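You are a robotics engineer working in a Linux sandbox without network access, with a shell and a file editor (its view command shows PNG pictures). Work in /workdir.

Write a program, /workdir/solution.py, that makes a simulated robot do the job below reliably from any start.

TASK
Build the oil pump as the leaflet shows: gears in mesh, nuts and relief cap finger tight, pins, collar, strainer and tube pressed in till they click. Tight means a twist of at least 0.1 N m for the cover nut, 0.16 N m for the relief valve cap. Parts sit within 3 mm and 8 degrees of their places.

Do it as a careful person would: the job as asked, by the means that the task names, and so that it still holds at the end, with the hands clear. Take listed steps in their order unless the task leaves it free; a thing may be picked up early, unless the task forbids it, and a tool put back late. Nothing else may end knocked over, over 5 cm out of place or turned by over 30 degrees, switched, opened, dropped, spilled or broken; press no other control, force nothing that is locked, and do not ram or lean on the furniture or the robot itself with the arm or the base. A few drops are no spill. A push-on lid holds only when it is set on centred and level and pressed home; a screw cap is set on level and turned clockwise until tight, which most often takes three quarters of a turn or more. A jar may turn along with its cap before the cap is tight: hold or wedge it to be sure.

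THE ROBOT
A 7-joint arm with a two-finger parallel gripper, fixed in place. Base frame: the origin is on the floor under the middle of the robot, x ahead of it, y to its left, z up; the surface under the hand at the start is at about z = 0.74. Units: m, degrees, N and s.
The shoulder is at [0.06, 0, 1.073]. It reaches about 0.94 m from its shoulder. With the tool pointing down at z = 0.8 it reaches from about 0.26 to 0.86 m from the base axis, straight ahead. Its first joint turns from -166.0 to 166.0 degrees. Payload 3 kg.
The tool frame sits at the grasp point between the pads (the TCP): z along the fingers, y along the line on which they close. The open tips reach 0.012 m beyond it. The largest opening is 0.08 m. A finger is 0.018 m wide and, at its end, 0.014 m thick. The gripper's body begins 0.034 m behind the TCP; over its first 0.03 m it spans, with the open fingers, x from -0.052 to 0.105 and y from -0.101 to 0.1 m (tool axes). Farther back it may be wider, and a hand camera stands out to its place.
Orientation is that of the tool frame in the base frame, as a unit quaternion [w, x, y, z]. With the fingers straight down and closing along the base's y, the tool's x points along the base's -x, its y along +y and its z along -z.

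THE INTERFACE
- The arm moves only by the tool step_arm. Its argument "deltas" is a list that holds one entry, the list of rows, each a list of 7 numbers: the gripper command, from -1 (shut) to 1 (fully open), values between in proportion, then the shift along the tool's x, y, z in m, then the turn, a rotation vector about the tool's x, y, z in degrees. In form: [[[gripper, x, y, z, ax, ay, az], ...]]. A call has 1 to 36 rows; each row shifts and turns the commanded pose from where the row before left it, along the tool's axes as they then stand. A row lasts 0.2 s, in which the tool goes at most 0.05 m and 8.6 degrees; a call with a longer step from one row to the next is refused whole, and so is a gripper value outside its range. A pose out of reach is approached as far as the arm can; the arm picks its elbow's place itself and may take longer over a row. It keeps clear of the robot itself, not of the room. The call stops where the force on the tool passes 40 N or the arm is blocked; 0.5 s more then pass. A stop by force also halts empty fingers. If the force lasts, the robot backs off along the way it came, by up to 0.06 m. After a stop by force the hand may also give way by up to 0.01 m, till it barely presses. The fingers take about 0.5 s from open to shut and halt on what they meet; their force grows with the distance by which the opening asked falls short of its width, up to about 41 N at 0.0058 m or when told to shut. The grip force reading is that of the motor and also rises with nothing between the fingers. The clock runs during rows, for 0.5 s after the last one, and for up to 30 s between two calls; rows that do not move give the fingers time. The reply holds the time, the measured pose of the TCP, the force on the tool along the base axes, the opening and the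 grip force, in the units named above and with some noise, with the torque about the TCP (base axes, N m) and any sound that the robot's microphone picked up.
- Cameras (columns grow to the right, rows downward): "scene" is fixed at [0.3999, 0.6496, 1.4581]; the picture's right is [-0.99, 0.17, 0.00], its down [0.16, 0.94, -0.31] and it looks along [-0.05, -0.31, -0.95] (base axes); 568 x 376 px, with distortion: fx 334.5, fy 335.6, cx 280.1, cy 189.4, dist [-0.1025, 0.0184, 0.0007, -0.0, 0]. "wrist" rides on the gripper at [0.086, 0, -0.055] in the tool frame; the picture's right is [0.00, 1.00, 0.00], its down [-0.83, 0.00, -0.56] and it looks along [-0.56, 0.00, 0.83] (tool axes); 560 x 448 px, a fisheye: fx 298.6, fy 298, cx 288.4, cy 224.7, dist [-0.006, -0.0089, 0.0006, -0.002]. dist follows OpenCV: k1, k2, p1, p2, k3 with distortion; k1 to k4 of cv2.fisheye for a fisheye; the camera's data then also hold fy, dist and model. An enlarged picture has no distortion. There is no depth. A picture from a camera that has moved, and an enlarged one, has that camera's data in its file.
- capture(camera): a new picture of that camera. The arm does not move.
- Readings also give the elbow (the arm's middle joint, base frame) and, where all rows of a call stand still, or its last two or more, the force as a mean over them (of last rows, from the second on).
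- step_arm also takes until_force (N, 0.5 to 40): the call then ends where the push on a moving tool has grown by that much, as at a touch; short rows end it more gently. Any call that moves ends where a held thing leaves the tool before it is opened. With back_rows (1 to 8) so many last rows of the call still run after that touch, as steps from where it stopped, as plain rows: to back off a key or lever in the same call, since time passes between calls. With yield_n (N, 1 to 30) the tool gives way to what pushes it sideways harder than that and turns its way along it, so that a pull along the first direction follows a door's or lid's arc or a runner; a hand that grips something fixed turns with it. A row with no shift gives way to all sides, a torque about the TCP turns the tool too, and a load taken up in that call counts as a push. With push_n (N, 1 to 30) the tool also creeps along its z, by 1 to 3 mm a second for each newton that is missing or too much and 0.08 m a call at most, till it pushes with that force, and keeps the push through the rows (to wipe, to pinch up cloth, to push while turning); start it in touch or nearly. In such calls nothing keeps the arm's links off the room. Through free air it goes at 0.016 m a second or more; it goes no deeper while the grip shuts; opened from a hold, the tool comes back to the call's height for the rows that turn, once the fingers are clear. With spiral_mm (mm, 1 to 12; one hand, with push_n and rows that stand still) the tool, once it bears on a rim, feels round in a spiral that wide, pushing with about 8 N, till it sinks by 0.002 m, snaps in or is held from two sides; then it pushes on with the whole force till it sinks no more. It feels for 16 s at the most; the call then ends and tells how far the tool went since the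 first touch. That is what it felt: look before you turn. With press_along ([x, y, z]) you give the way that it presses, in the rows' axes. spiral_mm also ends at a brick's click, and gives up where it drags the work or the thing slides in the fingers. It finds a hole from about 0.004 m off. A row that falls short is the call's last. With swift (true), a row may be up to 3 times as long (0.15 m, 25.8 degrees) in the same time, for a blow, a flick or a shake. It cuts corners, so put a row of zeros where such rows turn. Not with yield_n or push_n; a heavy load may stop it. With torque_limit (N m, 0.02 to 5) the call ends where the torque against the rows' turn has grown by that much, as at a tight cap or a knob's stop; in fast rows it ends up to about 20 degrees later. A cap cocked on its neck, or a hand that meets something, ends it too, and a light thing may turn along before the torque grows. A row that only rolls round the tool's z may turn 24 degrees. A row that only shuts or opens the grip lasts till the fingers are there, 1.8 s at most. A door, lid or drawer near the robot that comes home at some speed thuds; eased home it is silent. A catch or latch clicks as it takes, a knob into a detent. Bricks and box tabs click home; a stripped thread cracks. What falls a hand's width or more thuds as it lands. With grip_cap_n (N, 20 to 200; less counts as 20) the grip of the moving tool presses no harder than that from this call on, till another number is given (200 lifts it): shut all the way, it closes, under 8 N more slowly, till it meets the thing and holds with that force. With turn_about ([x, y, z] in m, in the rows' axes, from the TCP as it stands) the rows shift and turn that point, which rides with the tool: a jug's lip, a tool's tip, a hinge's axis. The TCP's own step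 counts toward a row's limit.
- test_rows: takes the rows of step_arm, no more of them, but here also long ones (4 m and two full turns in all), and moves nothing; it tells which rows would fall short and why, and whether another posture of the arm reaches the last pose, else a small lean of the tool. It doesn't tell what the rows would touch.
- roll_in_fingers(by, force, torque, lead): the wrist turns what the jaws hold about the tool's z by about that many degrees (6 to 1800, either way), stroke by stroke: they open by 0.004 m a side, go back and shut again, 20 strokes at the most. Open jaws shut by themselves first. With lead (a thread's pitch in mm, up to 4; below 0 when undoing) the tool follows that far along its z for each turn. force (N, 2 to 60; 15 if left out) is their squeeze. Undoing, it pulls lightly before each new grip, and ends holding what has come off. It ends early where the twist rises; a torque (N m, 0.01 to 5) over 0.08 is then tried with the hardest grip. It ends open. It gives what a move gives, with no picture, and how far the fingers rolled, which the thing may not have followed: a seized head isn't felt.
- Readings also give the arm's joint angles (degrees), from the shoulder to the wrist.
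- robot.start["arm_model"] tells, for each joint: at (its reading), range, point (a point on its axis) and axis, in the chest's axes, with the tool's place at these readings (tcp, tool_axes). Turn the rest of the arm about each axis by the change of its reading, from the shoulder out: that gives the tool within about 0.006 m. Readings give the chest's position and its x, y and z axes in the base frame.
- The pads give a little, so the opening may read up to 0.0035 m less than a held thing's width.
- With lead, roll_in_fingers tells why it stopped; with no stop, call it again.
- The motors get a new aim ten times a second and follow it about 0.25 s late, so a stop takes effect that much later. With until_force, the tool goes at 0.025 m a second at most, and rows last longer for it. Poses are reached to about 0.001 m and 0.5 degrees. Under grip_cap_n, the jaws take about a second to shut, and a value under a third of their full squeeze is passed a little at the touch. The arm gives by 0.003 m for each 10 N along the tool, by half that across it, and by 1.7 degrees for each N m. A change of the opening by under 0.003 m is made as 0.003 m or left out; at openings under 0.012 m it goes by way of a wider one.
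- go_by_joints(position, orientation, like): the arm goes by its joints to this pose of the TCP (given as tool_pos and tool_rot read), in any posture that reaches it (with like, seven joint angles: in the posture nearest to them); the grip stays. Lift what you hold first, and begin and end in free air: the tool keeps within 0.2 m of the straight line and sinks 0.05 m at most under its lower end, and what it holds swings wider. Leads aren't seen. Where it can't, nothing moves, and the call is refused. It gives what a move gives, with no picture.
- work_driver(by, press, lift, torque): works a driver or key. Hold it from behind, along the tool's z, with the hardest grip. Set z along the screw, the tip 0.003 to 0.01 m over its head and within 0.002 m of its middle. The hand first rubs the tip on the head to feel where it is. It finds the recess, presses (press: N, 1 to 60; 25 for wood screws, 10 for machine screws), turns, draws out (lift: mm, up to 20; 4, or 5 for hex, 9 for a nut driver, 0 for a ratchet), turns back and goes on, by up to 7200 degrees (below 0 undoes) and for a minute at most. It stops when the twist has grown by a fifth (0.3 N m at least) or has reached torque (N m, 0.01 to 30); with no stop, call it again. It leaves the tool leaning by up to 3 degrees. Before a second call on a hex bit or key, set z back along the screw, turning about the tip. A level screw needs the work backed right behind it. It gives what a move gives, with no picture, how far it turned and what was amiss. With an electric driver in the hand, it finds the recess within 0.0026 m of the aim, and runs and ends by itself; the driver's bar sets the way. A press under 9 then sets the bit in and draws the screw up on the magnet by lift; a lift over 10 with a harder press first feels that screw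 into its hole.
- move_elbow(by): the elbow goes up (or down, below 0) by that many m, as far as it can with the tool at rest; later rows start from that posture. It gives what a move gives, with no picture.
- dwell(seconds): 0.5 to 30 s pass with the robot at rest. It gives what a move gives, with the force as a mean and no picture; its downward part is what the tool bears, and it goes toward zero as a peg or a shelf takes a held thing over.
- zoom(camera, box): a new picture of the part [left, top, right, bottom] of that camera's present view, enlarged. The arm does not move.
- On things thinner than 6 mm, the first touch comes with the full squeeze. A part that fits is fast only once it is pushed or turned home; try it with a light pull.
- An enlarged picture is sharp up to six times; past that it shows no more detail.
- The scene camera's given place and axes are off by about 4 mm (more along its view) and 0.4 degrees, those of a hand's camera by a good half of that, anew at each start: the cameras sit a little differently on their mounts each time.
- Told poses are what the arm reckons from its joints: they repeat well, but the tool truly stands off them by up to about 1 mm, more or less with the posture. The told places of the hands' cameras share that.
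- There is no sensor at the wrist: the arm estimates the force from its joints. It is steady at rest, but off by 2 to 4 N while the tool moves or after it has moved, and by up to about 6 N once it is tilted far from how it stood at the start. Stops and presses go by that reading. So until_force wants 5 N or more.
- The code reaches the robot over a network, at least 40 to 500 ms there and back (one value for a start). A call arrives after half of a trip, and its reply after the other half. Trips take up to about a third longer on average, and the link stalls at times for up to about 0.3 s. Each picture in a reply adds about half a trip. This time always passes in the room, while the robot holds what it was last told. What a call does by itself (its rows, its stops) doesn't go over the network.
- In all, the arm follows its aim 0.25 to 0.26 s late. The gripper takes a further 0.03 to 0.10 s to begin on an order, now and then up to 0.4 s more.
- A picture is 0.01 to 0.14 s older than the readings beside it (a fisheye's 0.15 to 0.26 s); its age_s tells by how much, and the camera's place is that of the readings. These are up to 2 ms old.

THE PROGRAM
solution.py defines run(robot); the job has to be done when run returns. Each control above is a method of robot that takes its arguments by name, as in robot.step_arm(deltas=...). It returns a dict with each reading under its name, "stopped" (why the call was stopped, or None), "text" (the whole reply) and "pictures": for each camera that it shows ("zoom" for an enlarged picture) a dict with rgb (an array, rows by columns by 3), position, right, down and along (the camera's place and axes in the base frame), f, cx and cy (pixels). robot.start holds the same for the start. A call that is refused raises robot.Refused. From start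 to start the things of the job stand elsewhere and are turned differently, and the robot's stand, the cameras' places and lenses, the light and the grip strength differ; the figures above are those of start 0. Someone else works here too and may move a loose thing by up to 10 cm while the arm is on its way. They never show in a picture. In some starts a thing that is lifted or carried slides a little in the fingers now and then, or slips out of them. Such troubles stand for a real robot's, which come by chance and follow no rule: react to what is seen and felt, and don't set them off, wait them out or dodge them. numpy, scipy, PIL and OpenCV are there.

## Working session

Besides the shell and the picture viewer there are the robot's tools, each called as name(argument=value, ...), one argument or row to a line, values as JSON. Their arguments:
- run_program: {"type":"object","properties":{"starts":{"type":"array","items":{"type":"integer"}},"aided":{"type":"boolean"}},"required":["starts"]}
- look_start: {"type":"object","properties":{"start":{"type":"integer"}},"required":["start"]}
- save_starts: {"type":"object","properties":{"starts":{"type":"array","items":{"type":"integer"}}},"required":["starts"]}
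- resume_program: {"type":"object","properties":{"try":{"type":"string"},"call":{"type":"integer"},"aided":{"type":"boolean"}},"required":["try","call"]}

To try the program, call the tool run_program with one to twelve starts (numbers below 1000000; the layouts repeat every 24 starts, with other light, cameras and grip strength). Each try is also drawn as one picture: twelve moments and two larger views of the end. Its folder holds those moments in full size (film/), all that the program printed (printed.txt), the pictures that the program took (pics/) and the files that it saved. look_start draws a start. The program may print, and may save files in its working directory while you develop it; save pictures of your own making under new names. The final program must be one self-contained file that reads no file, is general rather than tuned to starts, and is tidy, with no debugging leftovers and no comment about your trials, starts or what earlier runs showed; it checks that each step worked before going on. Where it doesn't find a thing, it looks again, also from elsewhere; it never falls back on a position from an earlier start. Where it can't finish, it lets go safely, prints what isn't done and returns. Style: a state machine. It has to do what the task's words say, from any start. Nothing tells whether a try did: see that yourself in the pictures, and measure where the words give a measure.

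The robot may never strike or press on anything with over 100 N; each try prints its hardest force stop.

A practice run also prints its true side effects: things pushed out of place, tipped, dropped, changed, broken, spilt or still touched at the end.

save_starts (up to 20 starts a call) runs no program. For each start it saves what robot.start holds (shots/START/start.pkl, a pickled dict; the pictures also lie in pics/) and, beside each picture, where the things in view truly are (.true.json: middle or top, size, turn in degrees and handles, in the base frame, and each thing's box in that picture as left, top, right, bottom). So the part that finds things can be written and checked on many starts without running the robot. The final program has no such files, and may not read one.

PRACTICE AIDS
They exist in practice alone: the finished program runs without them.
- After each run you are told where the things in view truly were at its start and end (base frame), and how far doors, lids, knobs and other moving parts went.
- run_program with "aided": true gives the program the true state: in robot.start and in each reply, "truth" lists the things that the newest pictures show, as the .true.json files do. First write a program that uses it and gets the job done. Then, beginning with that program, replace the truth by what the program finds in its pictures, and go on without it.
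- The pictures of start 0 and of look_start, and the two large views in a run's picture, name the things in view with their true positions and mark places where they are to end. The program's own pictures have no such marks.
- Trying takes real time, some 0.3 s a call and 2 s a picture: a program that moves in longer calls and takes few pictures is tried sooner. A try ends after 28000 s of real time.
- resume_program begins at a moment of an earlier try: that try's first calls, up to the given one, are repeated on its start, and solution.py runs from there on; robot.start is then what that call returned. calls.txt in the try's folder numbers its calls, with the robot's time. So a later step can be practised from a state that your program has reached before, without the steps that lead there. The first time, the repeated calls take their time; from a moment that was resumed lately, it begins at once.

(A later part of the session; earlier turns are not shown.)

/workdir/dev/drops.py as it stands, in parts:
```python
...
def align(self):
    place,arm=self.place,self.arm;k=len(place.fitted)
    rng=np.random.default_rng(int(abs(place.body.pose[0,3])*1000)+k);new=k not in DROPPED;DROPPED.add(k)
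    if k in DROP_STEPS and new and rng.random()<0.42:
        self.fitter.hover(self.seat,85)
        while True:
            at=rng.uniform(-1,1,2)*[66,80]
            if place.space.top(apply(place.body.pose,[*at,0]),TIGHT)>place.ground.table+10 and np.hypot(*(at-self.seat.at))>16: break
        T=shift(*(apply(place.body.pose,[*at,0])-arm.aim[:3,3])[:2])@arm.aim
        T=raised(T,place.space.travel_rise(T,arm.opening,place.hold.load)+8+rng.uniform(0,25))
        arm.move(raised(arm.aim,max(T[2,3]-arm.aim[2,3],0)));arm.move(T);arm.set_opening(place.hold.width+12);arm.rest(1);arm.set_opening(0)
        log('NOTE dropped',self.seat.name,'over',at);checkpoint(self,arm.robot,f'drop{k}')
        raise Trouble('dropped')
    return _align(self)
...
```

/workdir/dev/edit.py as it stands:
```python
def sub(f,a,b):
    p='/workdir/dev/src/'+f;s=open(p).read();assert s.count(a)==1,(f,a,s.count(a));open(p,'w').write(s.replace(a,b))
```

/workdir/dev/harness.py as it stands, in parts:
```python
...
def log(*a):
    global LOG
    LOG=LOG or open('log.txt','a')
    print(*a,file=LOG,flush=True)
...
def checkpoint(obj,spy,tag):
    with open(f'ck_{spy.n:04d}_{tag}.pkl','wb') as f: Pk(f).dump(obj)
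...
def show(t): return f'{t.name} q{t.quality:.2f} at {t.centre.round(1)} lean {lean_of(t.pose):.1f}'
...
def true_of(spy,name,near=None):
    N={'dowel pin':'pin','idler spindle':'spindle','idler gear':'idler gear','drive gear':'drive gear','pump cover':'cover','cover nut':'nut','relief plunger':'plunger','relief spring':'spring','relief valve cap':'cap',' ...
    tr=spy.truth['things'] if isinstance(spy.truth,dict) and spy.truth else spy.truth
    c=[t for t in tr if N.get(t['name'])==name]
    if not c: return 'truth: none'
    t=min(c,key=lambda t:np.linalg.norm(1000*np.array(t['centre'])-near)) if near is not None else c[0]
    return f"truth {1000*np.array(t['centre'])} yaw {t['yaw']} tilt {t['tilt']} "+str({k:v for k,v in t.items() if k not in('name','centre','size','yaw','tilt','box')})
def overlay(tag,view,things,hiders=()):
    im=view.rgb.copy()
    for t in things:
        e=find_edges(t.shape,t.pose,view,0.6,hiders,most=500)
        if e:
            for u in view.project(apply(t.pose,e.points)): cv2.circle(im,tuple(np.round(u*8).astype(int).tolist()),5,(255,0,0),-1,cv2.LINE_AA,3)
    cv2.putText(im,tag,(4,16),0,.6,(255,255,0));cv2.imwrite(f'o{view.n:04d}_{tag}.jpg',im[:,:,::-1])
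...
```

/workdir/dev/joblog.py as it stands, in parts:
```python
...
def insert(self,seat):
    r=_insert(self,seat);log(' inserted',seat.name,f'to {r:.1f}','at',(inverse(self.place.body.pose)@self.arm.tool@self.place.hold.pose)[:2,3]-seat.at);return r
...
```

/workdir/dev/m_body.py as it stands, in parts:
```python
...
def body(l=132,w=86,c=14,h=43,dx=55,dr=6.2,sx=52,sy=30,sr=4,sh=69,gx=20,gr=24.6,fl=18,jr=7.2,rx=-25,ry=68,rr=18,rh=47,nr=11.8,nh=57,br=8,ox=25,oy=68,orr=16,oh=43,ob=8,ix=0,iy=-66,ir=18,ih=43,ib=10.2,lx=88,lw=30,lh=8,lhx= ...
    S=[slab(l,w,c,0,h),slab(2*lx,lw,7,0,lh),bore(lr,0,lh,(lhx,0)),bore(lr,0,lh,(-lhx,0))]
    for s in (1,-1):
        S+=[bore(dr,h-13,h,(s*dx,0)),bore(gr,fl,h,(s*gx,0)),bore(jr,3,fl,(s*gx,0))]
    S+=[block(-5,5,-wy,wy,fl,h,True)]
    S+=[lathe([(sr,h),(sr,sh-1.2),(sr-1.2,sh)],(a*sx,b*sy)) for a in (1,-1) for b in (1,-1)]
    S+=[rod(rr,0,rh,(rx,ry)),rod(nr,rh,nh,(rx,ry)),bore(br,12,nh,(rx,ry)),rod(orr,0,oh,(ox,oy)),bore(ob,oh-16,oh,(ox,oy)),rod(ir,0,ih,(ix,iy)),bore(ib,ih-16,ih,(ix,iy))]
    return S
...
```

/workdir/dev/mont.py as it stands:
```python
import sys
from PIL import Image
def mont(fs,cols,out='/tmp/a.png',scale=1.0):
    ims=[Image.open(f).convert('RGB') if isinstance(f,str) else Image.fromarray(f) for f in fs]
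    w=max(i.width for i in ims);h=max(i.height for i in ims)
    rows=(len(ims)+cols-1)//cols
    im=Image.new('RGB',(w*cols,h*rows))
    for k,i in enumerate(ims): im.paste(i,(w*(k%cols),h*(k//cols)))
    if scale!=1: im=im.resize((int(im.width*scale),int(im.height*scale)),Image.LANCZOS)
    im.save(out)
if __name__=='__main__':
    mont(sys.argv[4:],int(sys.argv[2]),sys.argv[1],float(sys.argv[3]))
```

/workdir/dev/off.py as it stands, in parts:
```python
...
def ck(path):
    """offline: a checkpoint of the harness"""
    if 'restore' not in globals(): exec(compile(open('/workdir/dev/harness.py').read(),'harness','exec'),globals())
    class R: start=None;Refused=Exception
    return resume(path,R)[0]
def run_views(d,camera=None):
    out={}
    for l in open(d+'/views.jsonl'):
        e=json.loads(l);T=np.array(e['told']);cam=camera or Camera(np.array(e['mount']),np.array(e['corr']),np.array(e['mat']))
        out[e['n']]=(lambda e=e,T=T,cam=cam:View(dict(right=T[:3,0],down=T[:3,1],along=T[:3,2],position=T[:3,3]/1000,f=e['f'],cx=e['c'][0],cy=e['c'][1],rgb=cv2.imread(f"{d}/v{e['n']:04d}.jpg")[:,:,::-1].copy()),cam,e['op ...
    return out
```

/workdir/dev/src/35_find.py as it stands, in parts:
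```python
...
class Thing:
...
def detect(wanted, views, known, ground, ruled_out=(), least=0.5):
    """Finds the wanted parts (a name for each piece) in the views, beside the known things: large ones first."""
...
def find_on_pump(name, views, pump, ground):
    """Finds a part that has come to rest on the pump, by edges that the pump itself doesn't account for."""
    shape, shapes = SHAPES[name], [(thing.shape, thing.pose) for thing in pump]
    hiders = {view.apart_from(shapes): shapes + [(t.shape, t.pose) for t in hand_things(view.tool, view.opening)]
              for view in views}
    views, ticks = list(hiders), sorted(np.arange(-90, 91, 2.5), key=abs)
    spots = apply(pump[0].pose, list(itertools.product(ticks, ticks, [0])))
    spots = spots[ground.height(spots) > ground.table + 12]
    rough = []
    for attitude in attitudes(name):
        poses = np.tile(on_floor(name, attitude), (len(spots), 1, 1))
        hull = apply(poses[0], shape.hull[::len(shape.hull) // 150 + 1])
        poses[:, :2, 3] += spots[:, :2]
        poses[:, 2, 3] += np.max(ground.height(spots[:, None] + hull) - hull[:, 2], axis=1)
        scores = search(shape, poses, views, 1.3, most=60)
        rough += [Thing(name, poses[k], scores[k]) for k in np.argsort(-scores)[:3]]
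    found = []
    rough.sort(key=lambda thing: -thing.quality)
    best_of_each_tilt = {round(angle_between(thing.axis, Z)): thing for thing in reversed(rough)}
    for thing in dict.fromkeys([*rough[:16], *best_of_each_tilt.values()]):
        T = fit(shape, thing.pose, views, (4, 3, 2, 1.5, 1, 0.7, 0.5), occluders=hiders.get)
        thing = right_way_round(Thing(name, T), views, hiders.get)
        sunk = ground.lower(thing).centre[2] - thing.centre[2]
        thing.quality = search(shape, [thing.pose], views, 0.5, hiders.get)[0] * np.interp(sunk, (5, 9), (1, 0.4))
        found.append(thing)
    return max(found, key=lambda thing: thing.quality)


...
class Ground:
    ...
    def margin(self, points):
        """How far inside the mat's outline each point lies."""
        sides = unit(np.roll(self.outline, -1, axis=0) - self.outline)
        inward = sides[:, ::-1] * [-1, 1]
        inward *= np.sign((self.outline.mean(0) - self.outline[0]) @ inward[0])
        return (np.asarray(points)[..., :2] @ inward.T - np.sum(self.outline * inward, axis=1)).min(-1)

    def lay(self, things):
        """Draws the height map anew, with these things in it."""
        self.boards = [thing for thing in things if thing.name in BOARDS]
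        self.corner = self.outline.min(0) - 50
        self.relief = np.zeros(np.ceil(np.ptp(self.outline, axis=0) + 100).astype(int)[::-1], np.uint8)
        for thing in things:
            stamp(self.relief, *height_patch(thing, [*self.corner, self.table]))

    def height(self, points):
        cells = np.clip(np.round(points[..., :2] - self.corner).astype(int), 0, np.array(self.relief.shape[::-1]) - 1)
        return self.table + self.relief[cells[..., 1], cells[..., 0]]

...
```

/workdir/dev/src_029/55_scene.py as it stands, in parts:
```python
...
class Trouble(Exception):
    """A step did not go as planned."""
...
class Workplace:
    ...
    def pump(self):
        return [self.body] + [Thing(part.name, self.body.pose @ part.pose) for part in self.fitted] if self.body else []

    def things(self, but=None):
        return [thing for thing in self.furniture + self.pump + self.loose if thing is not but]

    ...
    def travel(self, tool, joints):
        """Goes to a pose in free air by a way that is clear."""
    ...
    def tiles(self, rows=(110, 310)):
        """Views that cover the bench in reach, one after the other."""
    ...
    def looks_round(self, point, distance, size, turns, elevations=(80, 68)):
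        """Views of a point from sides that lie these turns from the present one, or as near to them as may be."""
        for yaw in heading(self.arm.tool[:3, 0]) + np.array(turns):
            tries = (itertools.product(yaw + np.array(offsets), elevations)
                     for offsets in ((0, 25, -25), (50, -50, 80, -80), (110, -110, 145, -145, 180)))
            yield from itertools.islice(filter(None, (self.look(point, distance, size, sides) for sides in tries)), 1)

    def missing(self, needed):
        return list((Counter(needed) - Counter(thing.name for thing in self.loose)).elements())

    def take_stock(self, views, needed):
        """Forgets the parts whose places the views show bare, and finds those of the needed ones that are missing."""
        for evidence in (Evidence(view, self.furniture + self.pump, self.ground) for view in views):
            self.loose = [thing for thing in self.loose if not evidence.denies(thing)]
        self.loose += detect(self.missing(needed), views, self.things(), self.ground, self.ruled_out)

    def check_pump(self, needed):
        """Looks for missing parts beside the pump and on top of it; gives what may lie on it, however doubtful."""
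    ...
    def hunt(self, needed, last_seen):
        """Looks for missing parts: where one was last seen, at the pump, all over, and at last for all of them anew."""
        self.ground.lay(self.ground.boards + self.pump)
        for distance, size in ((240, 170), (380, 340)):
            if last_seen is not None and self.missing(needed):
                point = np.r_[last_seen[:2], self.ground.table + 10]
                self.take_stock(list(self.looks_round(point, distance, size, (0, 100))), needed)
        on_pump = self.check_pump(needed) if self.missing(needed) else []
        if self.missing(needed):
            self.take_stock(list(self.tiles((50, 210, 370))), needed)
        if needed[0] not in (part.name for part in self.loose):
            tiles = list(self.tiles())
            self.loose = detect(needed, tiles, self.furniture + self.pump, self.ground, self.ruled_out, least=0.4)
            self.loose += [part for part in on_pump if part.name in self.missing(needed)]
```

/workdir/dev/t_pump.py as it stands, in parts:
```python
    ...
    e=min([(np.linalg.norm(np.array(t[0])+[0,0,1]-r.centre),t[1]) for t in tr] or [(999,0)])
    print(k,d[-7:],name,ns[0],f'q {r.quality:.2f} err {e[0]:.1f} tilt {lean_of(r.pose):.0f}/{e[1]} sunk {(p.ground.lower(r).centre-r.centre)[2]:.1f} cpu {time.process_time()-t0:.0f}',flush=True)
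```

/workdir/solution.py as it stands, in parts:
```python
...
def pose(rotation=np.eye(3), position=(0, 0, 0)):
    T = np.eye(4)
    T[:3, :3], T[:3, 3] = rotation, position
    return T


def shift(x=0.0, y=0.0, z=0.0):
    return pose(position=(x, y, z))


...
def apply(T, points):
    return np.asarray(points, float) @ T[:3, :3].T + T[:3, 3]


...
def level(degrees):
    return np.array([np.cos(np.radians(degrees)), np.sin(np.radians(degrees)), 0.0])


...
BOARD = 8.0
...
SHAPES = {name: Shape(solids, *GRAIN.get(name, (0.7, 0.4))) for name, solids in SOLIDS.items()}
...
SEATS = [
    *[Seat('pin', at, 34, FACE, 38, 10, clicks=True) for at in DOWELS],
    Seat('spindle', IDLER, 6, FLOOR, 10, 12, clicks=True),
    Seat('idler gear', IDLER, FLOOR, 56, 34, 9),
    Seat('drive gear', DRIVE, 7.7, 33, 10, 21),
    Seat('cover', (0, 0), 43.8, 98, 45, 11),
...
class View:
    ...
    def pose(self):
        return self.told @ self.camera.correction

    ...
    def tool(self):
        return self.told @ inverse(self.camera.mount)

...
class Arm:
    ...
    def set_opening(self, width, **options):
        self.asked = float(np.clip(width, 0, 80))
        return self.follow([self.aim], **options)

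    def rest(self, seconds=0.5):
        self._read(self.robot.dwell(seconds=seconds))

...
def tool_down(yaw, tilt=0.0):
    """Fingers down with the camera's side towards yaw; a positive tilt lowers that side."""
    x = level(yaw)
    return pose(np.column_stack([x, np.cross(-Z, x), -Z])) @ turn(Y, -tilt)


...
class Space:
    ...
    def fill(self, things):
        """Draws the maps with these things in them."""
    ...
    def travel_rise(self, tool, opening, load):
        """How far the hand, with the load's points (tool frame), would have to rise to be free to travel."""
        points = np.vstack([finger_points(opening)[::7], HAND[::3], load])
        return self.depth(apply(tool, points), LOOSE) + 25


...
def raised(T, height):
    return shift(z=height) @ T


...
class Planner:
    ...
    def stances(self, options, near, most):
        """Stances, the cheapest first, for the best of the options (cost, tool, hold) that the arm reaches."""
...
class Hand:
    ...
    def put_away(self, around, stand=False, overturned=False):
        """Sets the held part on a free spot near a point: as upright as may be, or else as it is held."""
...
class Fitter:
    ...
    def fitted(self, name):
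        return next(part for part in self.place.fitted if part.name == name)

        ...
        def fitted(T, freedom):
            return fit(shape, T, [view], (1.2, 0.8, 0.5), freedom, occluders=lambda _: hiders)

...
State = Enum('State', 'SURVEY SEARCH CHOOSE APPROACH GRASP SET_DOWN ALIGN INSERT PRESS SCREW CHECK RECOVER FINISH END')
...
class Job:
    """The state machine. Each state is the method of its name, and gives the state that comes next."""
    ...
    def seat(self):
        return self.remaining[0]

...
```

View /tmp/m.png

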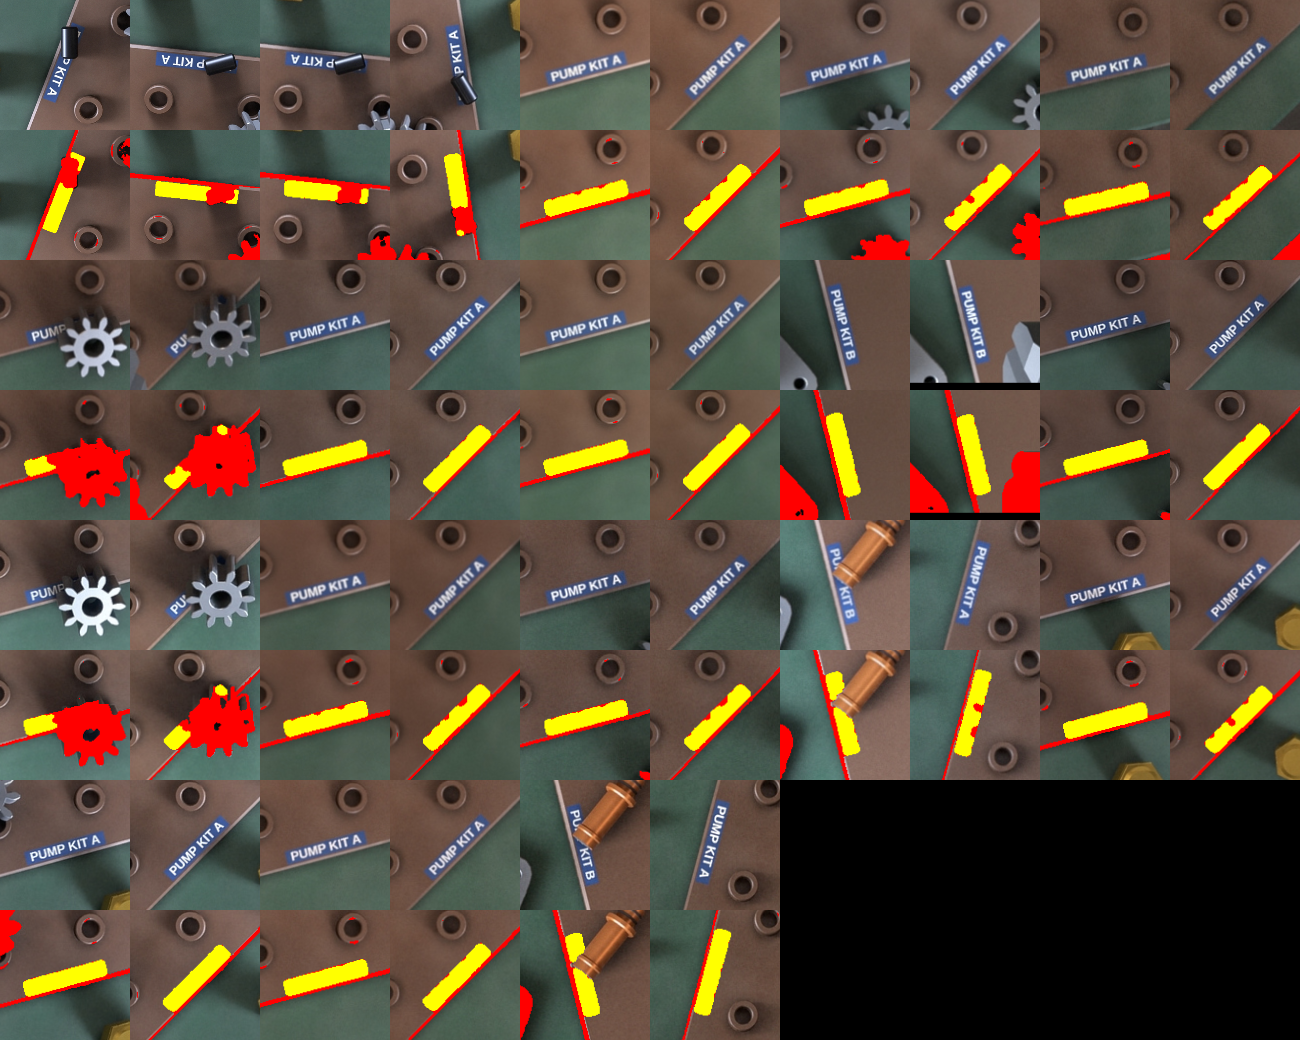

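```bash
cd /tmp; cat > t10.py <<'E'
exec(open('/workdir/dev/off.py').read())
d='/workdir/runs/029_start78';job=ck(d+'/ck_0122_s1.pkl');p=job.place
V=run_views(d,job.arm.camera);p.loose=[t for t in p.loose if t.name!='pin']
for ks in ([140,143],[146,149]):
    print([show(t) for t in detect(['pin'],[V[k]() for k in ks],p.things(),p.ground)])
E
python3 t10.py; nproc; cd /workdir/dev; ls ../runs | grep -E '^02[89]_' | xargs -n4 -P4 python3 t_survey.py | cut -c1-260
```

```text
['pin q0.76 at [ 75.  549.3 754.9] lean 90.0']
['pin q0.62 at [ 76.1 549.9 755. ] lean 89.7']
2
029_start75 21+73s missing [] board A q0.73 moved 0 board B q0.73 moved 1 ([np.float64(1.45), np.float64(1.45)]) (tube q0.85 tilt 93)
028_start79 18+77s missing [] board A q0.74 moved 0 board B q0.80 moved 0 ([np.float64(1.54), np.float64(1.54)]) (tube q0.81 tilt 94) [pin q0.60 d0.7 tilt 90/90]
029_start101 23+77s missing [] board A q0.77 moved 0 board B q0.68 moved 0 ([np.float64(1.44), np.float64(1.41)]) (tube q0.79 tilt 93)
028_start72 21+84s missing [] board B q0.71 moved 0 board A q0.78 moved 0 ([np.float64(1.42), np.float64(1.5)]) (tube q0.66 tilt 93) [pin q0.60 d0.9 tilt 90/90]
029_start78 18+71s missing [] board A q0.78 moved 0 board B q0.81 moved 0 ([np.float64(1.59), np.float64(1.57)]) (tube q0.68 tilt 94)
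028_start80 22+76s missing [] board A q0.81 moved 0 board B q0.77 moved 0 ([np.float64(1.57), np.float64(1.57)]) (tube q0.62 tilt 93)
029_start103 22+84s missing [] board A q0.75 moved 0 board B q0.70 moved 1 ([np.float64(1.45), np.float64(1.45)]) [sprocket q0.61 d1.5 tilt 0/0] (tube q0.77 tilt 94) [pin q0.56 d1.3 tilt 90/90] [plunger q0.59 d2.3 tilt 0/0]
028_start73 24+84s missing [] board A q0.76 moved 0 board B q0.70 moved 0 ([np.float64(1.46), np.float64(1.41)]) (tube q0.76 tilt 93)
029_start82 23+70s missing [] board A q0.73 moved 2 board B q0.67 moved 1 ([np.float64(1.39), np.float64(0.77)]) (tube q0.69 tilt 93)
028_start81 22+74s missing [] board A q0.67 moved 1 board B q0.71 moved 0 ([np.float64(1.37), np.float64(1.37)]) [drive gear q0.55 d0.8 tilt 0/0] (tube q0.79 tilt 93)
028_start76 23+67s missing [] board A q0.72 moved 0 board B q0.74 moved 0 ([np.float64(1.46), np.float64(1.46)]) (tube q0.78 tilt 93)
029_start107 20+99s missing [] board A q0.79 moved 0 board B q0.75 moved 0 ([np.float64(1.55), np.float64(1.55)]) (tube q0.74 tilt 93) [pin q0.71 d2.8 tilt 83/90]
029_start98 22+69s missing [] board A q0.72 moved 0 board B q0.73 moved 0 ([np.float64(1.45), np.float64(1.45)]) (tube q0.78 tilt 93)
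028_start83 22+76s missing [] board A q0.81 moved 0 board B q0.74 moved 0 ([np.float64(1.55), np.float64(1.55)]) (tube q0.78 tilt 94) [pin q0.73 d0.8 tilt 84/90]
028_start77 20+65s missing [] board B q0.68 moved 0 board A q0.75 moved 0 ([np.float64(1.42), np.float64(1.43)]) (tube q0.77 tilt 93)
029_start74 21+53s missing [] board A q0.74 moved 0 board B q0.70 moved 0 ([np.float64(1.44), np.float64(1.44)]) [drive gear q0.63 d3.2 tilt 110/110] [sprocket q0.66 d2.8 tilt 0/0] (tube q0.71 tilt 93) [nut q0.71 d3.0 tilt 0/0] [collar q0.62 d3.3 tilt 28/35]
```

```bash
cd /workdir; cat dev/src/50_plan.py; grep -n "find_on_pump\|check_pump" -r dev --include=*.py | grep -v src_0
```

```text
# ---------------------------------------------------------------- planning

@dataclass
class Band:
    """A stretch of a part, along its axis, that the pads can close on, and the directions in which they can."""
    bottom: float
    top: float
    width: float
    period: float = 0   # the directions come that many degrees apart; any will do if 0
    phase: float = 0


# The first band of each part is the one by which it is fitted.
BANDS = {
    'pin': [Band(0, 22, 11.8)],
    'spindle': [Band(0, 50, 14)],
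    'idler gear': [Band(0, 25, 45.8, 36, 18)],
    'drive gear': [Band(45, 70, 14), Band(10, 35, 45.8, 36, 18)],
    'cover': [Band(12, 25.4, 27.9, 180, 90)],
    'nut': [Band(2.5, 12, 13, 60)],
    'plunger': [Band(0, 22, 16)],
    'spring': [Band(0, 29.4, 13.8)],
    'cap': [Band(3, 21, 30, 60)],
    'sprocket': [Band(7, 17, 28), Band(0, 6, 53.4)],
    'collar': [Band(0, 12, 22)],
    'tube': [Band(22, 60, 19)],
    'strainer': [Band(68, 82, 56), Band(27, 47, 20)],
}
# For parts that lie: where their end faces are, and how far above the axis the pads take them.
ENDS = {'pin': (0, 22, 0), 'spindle': (0, 50, 0), 'idler gear': (0, 25, 12), 'drive gear': (10, 35, 19),
        'nut': (0.5, 12, 0), 'plunger': (0, 22, 0), 'spring': (0.5, 29.4, 0), 'cap': (0, 24, 0), 'collar': (0, 12, 2),
        'tube': (0, 60, 0)}
TILTS = (0, 12, 19, 25, 31, -12, -24, -34, -44)


@dataclass
class Stance:
    """A pose of the tool with joint angles that reach it."""
    tool: np.ndarray
    joints: np.ndarray
    cost: float
    hold: 'Hold' = None


@dataclass
class Hold:
    """A part in the fingers: its pose in the tool's frame, its width there and an opening that clears it."""
    name: str
    pose: np.ndarray
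    width: float
    clear: float

    @property
    def load(self):
        return apply(self.pose, SHAPES[self.name].hull[::5])


def raised(T, height):
    return shift(z=height) @ T


def lean_of(T):
    return angle_between(T[:3, 2], Z)


def frames(thing):
    """The thing's pose, and the one with its ends changed over where they are alike."""
    flipped = thing.pose @ about(thing.shape.centre, turn(X, 180))
    return [thing.pose, flipped] if KINDS[thing.name].reversible else [thing.pose]


def upright(thing):
    return min(frames(thing), key=lean_of)


def tipping_angle(shape):
    foot = shape.corners[shape.corners[:, 2] < shape.low[2] + 0.2]
    return np.degrees(np.arctan2(np.abs(foot[:, :2]).max(0).min(), shape.weight_point[2]))


def tool_at(point, closing, tilt):
    """The tool with its pads' middle at the point, closing along that direction and tilted about it."""
    x = unit(np.cross(closing, -Z))
    return pose(np.column_stack([x, closing, np.cross(x, closing)]), point) @ turn(Y, -tilt) @ shift(z=-PAD_MIDDLE)


def pad_reach(tilt):
    """How far below their middle the tilted pads end."""
    return 9.2 * np.abs(level(tilt)).sum()


def closings(T, band):
    directions = [T[:3, :3] @ level(yaw) for yaw in np.arange(0, 360, band.period or 15) + band.phase]
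    return [direction for direction in directions if abs(direction[2]) < 0.27]


def fitting_grips(thing, bite):
    """Tool poses from straight above, with bite mm of the part between the pads: (tool, width, how far it may rise)."""
    T, band = upright(thing), BANDS[thing.name][0]
    if lean_of(T) < 6:
        for closing in closings(T, band):
            point = apply(T, [0, 0, band.top - bite + pad_reach(0)])
            yield tool_at(point, level(heading(closing)), 0), band.width, min(bite - 7, 4)


def moving_grips(thing):
    """Tool poses in which the part can be carried, however it lies: (tool, width, how far it may rise)."""
    T = upright(thing)
    lean = lean_of(T)
    if abs(lean - 90) > 45:
        for band, tilt in itertools.product(BANDS[thing.name], TILTS):
            bite, sign = min(band.top - band.bottom, 15), np.sign(90 - lean)
            point = apply(T, [0, 0, (band.top if sign > 0 else band.bottom) + sign * (pad_reach(tilt) - bite)])
            for closing in closings(T, band):
                yield tool_at(point, closing, tilt), band.width, bite - 6 - abs(tilt) / 20
        return
    across = unit(np.cross(Z, T[:3, 2]))
    for tilt, side in itertools.product(TILTS, (1, -1)):
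        give = pad_reach(tilt) - 3 - min(abs(tilt), 24) / 16
        for band in BANDS[thing.name]:
            inset = min(4, (band.top - band.bottom) / 2)
            for height in np.linspace(band.bottom + inset, band.top - inset, int((band.top - band.bottom) // 10) + 1):
                yield tool_at(apply(T, [0, 0, height]), side * across, tilt), band.width, give
        if thing.name in ENDS and abs(lean - 90) < 22:
            bottom, top, above = ENDS[thing.name]
            for aside in (0, 5, -5):
                point = apply(T, [0, 0, (bottom + top) / 2]) + above * np.cross(T[:3, 2], across) + aside * across
                yield tool_at(point, side * T[:3, 2], tilt), top - bottom, give


def awkward_grips(thing):
    """The same grips with the tool rolled to one side, or turned so that the closing pads have to turn the part."""
    for tool, width, give in moving_grips(thing):
        middle = apply(tool, [0, 0, PAD_MIDDLE])
        for roll in (-24, -16, -8, 8, 16, 24):
            yield about(middle, turn(level(heading(tool[:3, 1]) + 90), roll)) @ tool, width, give
        if abs(lean_of(thing.pose) - 90) < 45:
            for skew in (-24, -12, 12, 24):
                yield about(middle, turn(Z, skew)) @ tool, width + abs(skew) / 5, give


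def shallow_grips(thing):
    """All of these grips, even where the pads get no more than the part's top."""
    for tool, width, give in itertools.chain(moving_grips(thing), awkward_grips(thing)):
        yield tool, width, give + 3


def fouls(thing, tool, width, opening):
    """Whether the part itself is in the way of the hand, or of the pads as they close."""
    x, y, z = apply(inverse(tool) @ thing.pose, thing.shape.hull).T
    pads = (np.abs(x) < 9.5) & (z < 12) & (z > -7) & (np.abs(y) > width / 2 + 2)
    fingers = (np.abs(x) < 12) & (z <= -7) & (np.abs(y) > width / 2 + 8) & (np.abs(y) < opening / 2 + 30)
    palm = z < np.interp(x, (-60, -56, -28, -25, 25, 28, 66, 70), (-200, -45, -45, -32, -32, -55, -55, -40))
    return (pads | fingers | palm).any()


def righted(hold, overturned=False):
    """The attitude nearest upright in which the hand can let the part go on the bench; None if it would fall back."""
    if KINDS[hold.name].reversible and hold.pose[:3, 2] @ (X - Z) < 0:
        hold.pose = hold.pose @ about(SHAPES[hold.name].centre, turn(X, 180))
    axis = unit(np.cross(hold.pose[2, :3], -Z))
    for lean in np.arange(0, 112 if overturned else 0.55 * tipping_angle(SHAPES[hold.name]), 2):
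        tool = on_floor(hold.name, turn(axis, lean)) @ inverse(hold.pose)
        sunk = max(3 - apply(tool, HAND)[:, 2].min(), 1 - apply(tool, finger_points(hold.width + 6))[:, 2].min())
        if sunk < (9 if overturned else 0):
            return turn(axis, lean)
    return None


class Planner:
    """Chooses grips, places and ways that keep the robot clear of all it knows of."""

    def __init__(self, space):
        self.space, self.kinematics = space, space.kinematics
        self.failed = []    # tool poses of picks and moves that came to nothing

    def failures(self, tool):
        """How often the tool has failed about there, with its fingers turned about that way."""
        return sum(np.hypot(*(T - tool)[:2, 3]) < 10 and abs(T[:3, 1] @ tool[:3, 1]) > 0.95 for T in self.failed)

    def stances(self, options, near, most):
        """Stances, the cheapest first, for the best of the options (cost, tool, hold) that the arm reaches."""
        found = []
        options = [(cost + 0.5 * self.failures(tool), tool, hold) for cost, tool, hold in options
                   if self.kinematics.within_reach(tool)]
        for tried, (cost, tool, hold) in enumerate(sorted(options, key=lambda option: option[0])):
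            if tried >= (most if found else 4 * most):
                break
            for q in self.kinematics.postures(tool):
                above = self.kinematics.solve(raised(tool, 125), q, 0)
                if above is not None and self.space.link_depth(q) < 0:
                    strain = max(self.kinematics.strain(q), self.kinematics.strain(above))
                    if strain < 0.9:
                        found.append(Stance(tool, q, cost + 1.5 * strain + np.abs(q - near).max() / 300, hold))
        return sorted(found, key=lambda stance: stance.cost)

    def pick_options(self, thing, grips):
        """Those of the grips that there is room for, as (cost, tool, hold)."""
        options = []
        for tool, width, give in grips:
            if not self.kinematics.within_reach(tool):
                continue
            for gap, penalty in ((14, 0), (9, 0.3), (5, 1.0)):
                opening = min(width + gap, 80)
                rise = max(self.space.rise(tool, width, opening), 0)
                while rise <= give and fouls(thing, raised(tool, rise), width, opening):
                    rise += 1.5
                if rise <= give:
                    tool = raised(tool, rise)
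                    crowded = self.space.depth(apply(tool, finger_points(opening)), WIDE) > 0
                    askew = angle_between(tool[:3, 2], -Z) / 60 + 3 * abs(tool[2, 1])
                    askew += np.hypot(*(tool[:3, 3] - apply(thing.pose, thing.shape.weight_point))[:2]) / 100
                    hold = Hold(thing.name, inverse(tool) @ upright(thing), width, opening)
                    options.append((penalty + 0.3 * crowded + rise / 15 + askew, tool, hold))
                    break
        return options

    def places(self, hold, goals, near, spare):
        """Stances for bringing the held part to one of the goals (cost, pose), or to within spare mm above it."""
        options = []
        for cost, goal in goals:
            tool = goal @ inverse(hold.pose)
            if self.kinematics.within_reach(tool):
                rise = max(self.space.rise(tool, hold.width + 6), 0)
                if rise <= spare:
                    options.append((cost + rise / 12, raised(tool, rise), hold))
        return self.stances(options, near, 10)

    def free_spots(self, around):
        """Bare places on the mat that the arm reaches with ease, the handiest first."""
        ground = self.space.ground
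        ticks = np.arange(-600, 601, 25)
        spots = np.array([[*(around[:2] + offset), ground.table] for offset in itertools.product(ticks, ticks)])
        reach = np.linalg.norm((spots - self.kinematics.shoulder)[:, :2], axis=1)
        spots = spots[(ground.margin(spots) > 60) & (reach > 400) & (reach < 720)]
        rim = np.array([r * level(angle) for r in (5, 15) for angle in range(0, 360, 30)])
        spots = spots[(self.space.top(spots[:, None] + rim, LOOSE) == ground.table).all(1)]
        wide = np.array([r * level(angle) for r in (50, 90, 130) for angle in range(0, 360, 20)])
        clutter = np.clip(self.space.top(spots[:, None] + wide, LOOSE) - ground.table - 8, 0, 50).mean(1)
        spots = spots[np.argsort(np.linalg.norm(spots - around, axis=1) + 40 * clutter)]
        apart = []
        for spot in spots:
            if all(np.linalg.norm(spot - other) > 55 for other in apart) and len(apart) < 16:
                apart.append(spot)
        return apart

    def set_downs(self, hold, attitude, spots, near, drop=0.5):
        """Stances for setting the held part down, turned any way about the vertical from that attitude."""
        attitude, hull, ground = on_floor(hold.name, attitude), SHAPES[hold.name].hull[::3], self.space.ground

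        def has_room(goal):
            points = apply(goal, hull)
            return self.space.top(points, WIDE).max() == ground.table and ground.margin(points).min() > 15

        for first in range(0, len(spots), 2):
            goals = [(0.1 * k, shift(*spot) @ turn(Z, yaw) @ attitude)
                     for k, spot in enumerate(spots[first:first + 2]) for yaw in range(0, 360, 20)]
            stances = self.places(hold, [(cost, goal) for cost, goal in goals if has_room(goal)], near, drop)
            if stances:
                return stances
        return []

    def to_fit(self, thing, seat, goals, near):
        """A pick from which the part can go straight to its seat, or None."""
        for pick in self.stances(self.pick_options(thing, fitting_grips(thing, seat.bite)), near, 12)[:6]:
            if self.places(pick.hold, goals, pick.joints, seat.spare):
                return pick
        return None

    def to_stand(self, thing, near):
        """A pick from which the part can be set down nearer upright, on a free spot; or None."""
        overturned = lean_of(upright(thing)) > 135
        options = []
        for cost, tool, hold in self.pick_options(thing, moving_grips(thing)):
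            attitude = righted(hold, overturned)
            if attitude is not None:
                options.append((cost + lean_of(attitude) / tipping_angle(thing.shape), tool, hold))
        spots = self.free_spots(thing.centre) if options else []
        for pick in self.stances(options, near, 16)[:4]:
            if self.set_downs(pick.hold, righted(pick.hold, overturned), spots, pick.joints, 10 if overturned else 0.5):
                return pick
        return None

    def to_shift(self, thing, near):
        """A pick from which the part can be laid elsewhere as it lies, or None."""
        for grips in (moving_grips, awkward_grips, shallow_grips):
            picks = self.stances(self.pick_options(thing, grips(thing)), near, 16)
            if picks:
                return picks[0]
        return None

    def lay_down(self, hold, attitude, spots, near):
        """A stance for laying the held part where it can be stood up from, or None."""
        fallback = None
        for first in range(0, len(spots), 2):
            for stance in self.set_downs(hold, attitude, spots[first:first + 2], near, 4)[:4]:
                fallback = fallback or stance
                if self.to_stand(self.space.ground.lower(Thing(hold.name, stance.tool @ hold.pose)), stance.joints):
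                    return stance
        return fallback

    def way(self, start, end, opening, load):
        """Joint angles to pass on a clear way by the joints, arched by the shoulder as far as need be; or None."""
        shoulder = np.eye(7)[1]
        routes = [[start, end]]
        for lift in (5, 10, 17, 26, 38):
            routes += [[start, (start + end) / 2 - lift * shoulder, end],
                       [start, start - lift * shoulder, end - lift * shoulder, end]]
        for route in routes:
            stops = []
            for a, b in zip(route, route[1:]):
                leg = self.leg(a, b, opening, load)
                if leg is None:
                    break
                stops += leg
            else:
                return stops
        return None

    def leg(self, start, end, opening, load):
        """Stops that cut a move by the joints into nearly straight pieces; None if it isn't clear."""
        count = int(np.abs(end - start).max() // 24 + 1) * 6
        path = start + np.linspace(0, 1, count + 1)[:, None] * (end - start)
        tools = [self.kinematics.forward(q)[0] for q in path]
        if (any(self.space.travel_rise(tool, opening, load) > 10 for tool in tools)
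                or any(self.space.link_depth(q) > 0 for q in path[::2]) or end[1] < self.kinematics.limits[1, 0] + 5):
            return None
        places = np.array([tool[:3, 3] for tool in tools])
        for pieces in (1, 2, 3, 6):
            ends = np.arange(pieces + 1) * count // pieces
            if all(straight_enough(places[a:b + 1]) for a, b in zip(ends, ends[1:])):
                return list(path[ends[1:]])
        return None


def straight_enough(places):
    chord = places[0] + np.linspace(0, 1, len(places))[:, None] * (places[-1] - places[0])
    return np.linalg.norm(places - chord, axis=1).max() < 150 and places[:, 2].min() > places[[0, -1], 2].min() - 30
dev/drops.py:26:_fop=find_on_pump
dev/drops.py:27:def find_on_pump(name,views,pump,ground):
dev/src/55_scene.py:220:    def check_pump(self, needed):
dev/src/55_scene.py:224:        finds = [find_on_pump(name, views, self.pump, self.ground) for name in sorted(set(self.missing(needed)))]
dev/src/55_scene.py:236:        on_pump = self.check_pump(needed) if self.missing(needed) else []
dev/src/35_find.py:326:def find_on_pump(name, views, pump, ground):
dev/t_pump.py:1:"""offline test of find_on_pump on saved cases"""
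dev/t_pump.py:21:    r=find_on_pump(name,V,p.pump,p.ground)
```

```bash
cd /workdir; python3 - <<'E'
import sys;sys.path.insert(0,'/workdir/dev')
from edit import sub
sub('35_find.py','''def find_on_pump(name, views, pump, ground):
    """Finds a part that has come to rest on the pump, by edges that the pump itself doesn't account for."""
    shape, shapes = SHAPES[name], [(thing.shape, thing.pose) for thing in pump]
''','''def find_on_top(name, views, base, ground):
    """Finds a part that has come to rest on the things of the base, by edges that they don't account for."""
    shape, shapes, ground = SHAPES[name], [(thing.shape, thing.pose) for thing in base], copy.copy(ground)
    ground.lay(ground.boards + base)
''')
sub('35_find.py','''    spots = apply(pump[0].pose, list(itertools.product(ticks, ticks, [0])))
    spots = spots[ground.height(spots) > ground.table + 12]
''','''    spots = apply(base[0].pose, list(itertools.product(ticks, ticks, [0])))
    spots = spots[ground.height(spots) > ground.table + BOARD + 1]
''')
sub('55_scene.py','''    def check_pump(self, needed):
        """Looks for missing parts beside the pump and on top of it; gives what may lie on it, however doubtful."""
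        views = list(self.looks_round(self.body.centre, 290, 290, (0, 90, 180, 270)))
        self.take_stock(views, needed)
        finds = [find_on_pump(name, views, self.pump, self.ground) for name in sorted(set(self.missing(needed)))]
''','''    def check_top(self, base, needed):
        """Looks for missing parts beside these things and on them; gives what may lie on them, however doubtful."""
        if not (base and self.missing(needed)):
            return []
        views = list(self.looks_round(base[0].centre, 290, 290, (0, 90, 180, 270)))
        self.take_stock(views, needed)
        finds = [find_on_top(name, views, base, self.ground) for name in sorted(set(self.missing(needed)))]
''')
sub('55_scene.py','''        """Looks for missing parts: where one was last seen, at the pump, all over, and at last for all of them anew."""
''','''        """Looks for missing parts: where one was last seen, at the pump, all over, on the cover, then for all anew."""
''')
sub('55_scene.py','''        on_pump = self.check_pump(needed) if self.missing(needed) else []
        if self.missing(needed):
            self.take_stock(list(self.tiles((50, 210, 370))), needed)
''','''        doubtful = self.check_top(self.pump, needed)
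        if self.missing(needed):
            self.take_stock(list(self.tiles((50, 210, 370))), needed)
        doubtful += self.check_top([part for part in self.loose if part.name == 'cover'], needed)
''')
sub('55_scene.py','''            self.loose += [part for part in on_pump if part.name in self.missing(needed)]
''','''            for part in sorted(doubtful, key=lambda part: -part.quality):
                if part.name in self.missing(needed):
                    self.loose.append(part)
''')
E
sed -i 's/find_on_pump/find_on_top/g' dev/drops.py dev/t_pump.py
cat dev/skipnuts.py
cat > dev/drops2.py <<'E'

# ---- dev: drops parts on or beside other things
for _s in SEATS[6:10]: _s.home,_s.held_to,_s.thread=60.4,61.5,None
SEATS[12].home,SEATS[12].held_to,SEATS[12].thread=53.2,54.3,None
DROPPED=Counter()
def true_thing(spy,name,fitted):
    N={'dowel pin':'pin','idler spindle':'spindle','idler gear':'idler gear','drive gear':'drive gear','pump cover':'cover','cover nut':'nut','relief plunger':'plunger','relief spring':'spring','relief valve cap':'cap','drive sprocket':'sprocket','retaining collar':'collar','outlet tube':'tube','pickup strainer':'strainer'}
    tr=spy.truth['things'] if isinstance(spy.truth,dict) and spy.truth else spy.truth
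    return [t for t in tr if N.get(t['name'])==name and all(np.linalg.norm(1000*np.array(t['centre'])-f.centre)>6 for f in fitted if f.name==name)]
_align=Job.align
def align(self):
    place,arm=self.place,self.arm;k=len(place.fitted)
    rng=np.random.default_rng(int(abs(place.body.pose[0,3]))*100+k+7);DROPPED[k]+=1
    if DROPPED[k]==1 and rng.random()<0.7:
        T=[]
        for t in place.loose: T+=[(t.name,t.centre,.7*t.shape.radius)]*(6 if t.name=='cover' else 1)
        for b in place.ground.boards:
            T+=[('label',apply(b.pose,[0,b.shape.low[1]+9,0]),12)]*2+[('socket',apply(b.pose,[0,36.3 if b.name=='board B' else 0,0]),14)]
            T+=[('edge',apply(b.pose,[b.shape.low[0],0,0]),8)]
        T+=[('bodyside',apply(place.body.pose,[rng.choice([-1,1])*55,rng.choice([-1,1])*62,0]),10)]*2
        place.space.fill(place.things())
        for _ in range(20):
            what,c,r=T[rng.integers(len(T))];at=c+r*np.sqrt(rng.random())*level(rng.uniform(0,360))
            if place.ground.margin(at)<70: continue
            opts=[]
            for yaw in range(0,360,30):
                U=pose(tool_down(yaw)[:3,:3],[*at[:2],800]);U=raised(U,place.space.travel_rise(U,arm.opening,place.hold.load)+8+rng.uniform(0,50));opts.append((0,U,None))
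            st=place.planner.stances(opts,arm.joints,12)
            if st:
                place.travel(st[0].tool,st[0].joints);arm.set_opening(place.hold.width+12);arm.rest(1);arm.set_opening(0)
                log('NOTE dropped',self.seat.name,'over',what,at.round(),'from',st[0].tool[2,3].round());checkpoint(self,arm.robot,f'drop{k}')
                raise Trouble('dropped')
    return _align(self)
Job.align=align
_fop=find_on_top
def find_on_top(name,views,pump,ground):
    t0=time.process_time();r=_fop(name,views,pump,ground);spy=JOB[0].arm.robot;known=JOB[0].place.things()
    tr=true_thing(spy,name,known)
    log('NOTE on',pump[0].name,show(r),f'cpu {time.process_time()-t0:.0f}','views',[v.n for v in views],'truth',[(np.round(1000*np.array(t['centre'])).tolist(),t['tilt']) for t in tr])
    for v in views[:2]: overlay('pump',v,[r],[(t.shape,t.pose) for t in pump])
    return r
JOB=[]
_adv=Job.advance
def advance(self,state):
    JOB[:]=[self]
    if state is State.FINISH and self.remaining and self.surveyed and self.seat.name not in('drive gear','cover'):
        log('NOTE LOST',self.seat.name,dict(self.efforts));s=self.seat
        if self.place.hold and not self.hand.lost_hold:
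            try: self.hand.put_away(self.arm.tool[:3,3])
            except Trouble: self.arm.set_opening(80)
        self.place.hold=None;self.place.fitted.append(Thing(s.name,shift(*s.at,s.home)));self.height,self.efforts=None,Counter();return State.CHOOSE
    return _adv(self,state)
Job.advance=advance
E
awk 'length>120' dev/src/*.py; dev/build.sh dev/harness.py dev/joblog.py dev/drops2.py; python3 -c "import ast;ast.parse(open('/workdir/solution.py').read())"
```

```text
for _s in SEATS[7:10]: _s.home,_s.held_to,_s.thread=60.4,61.5,None
2743 solution.py
```

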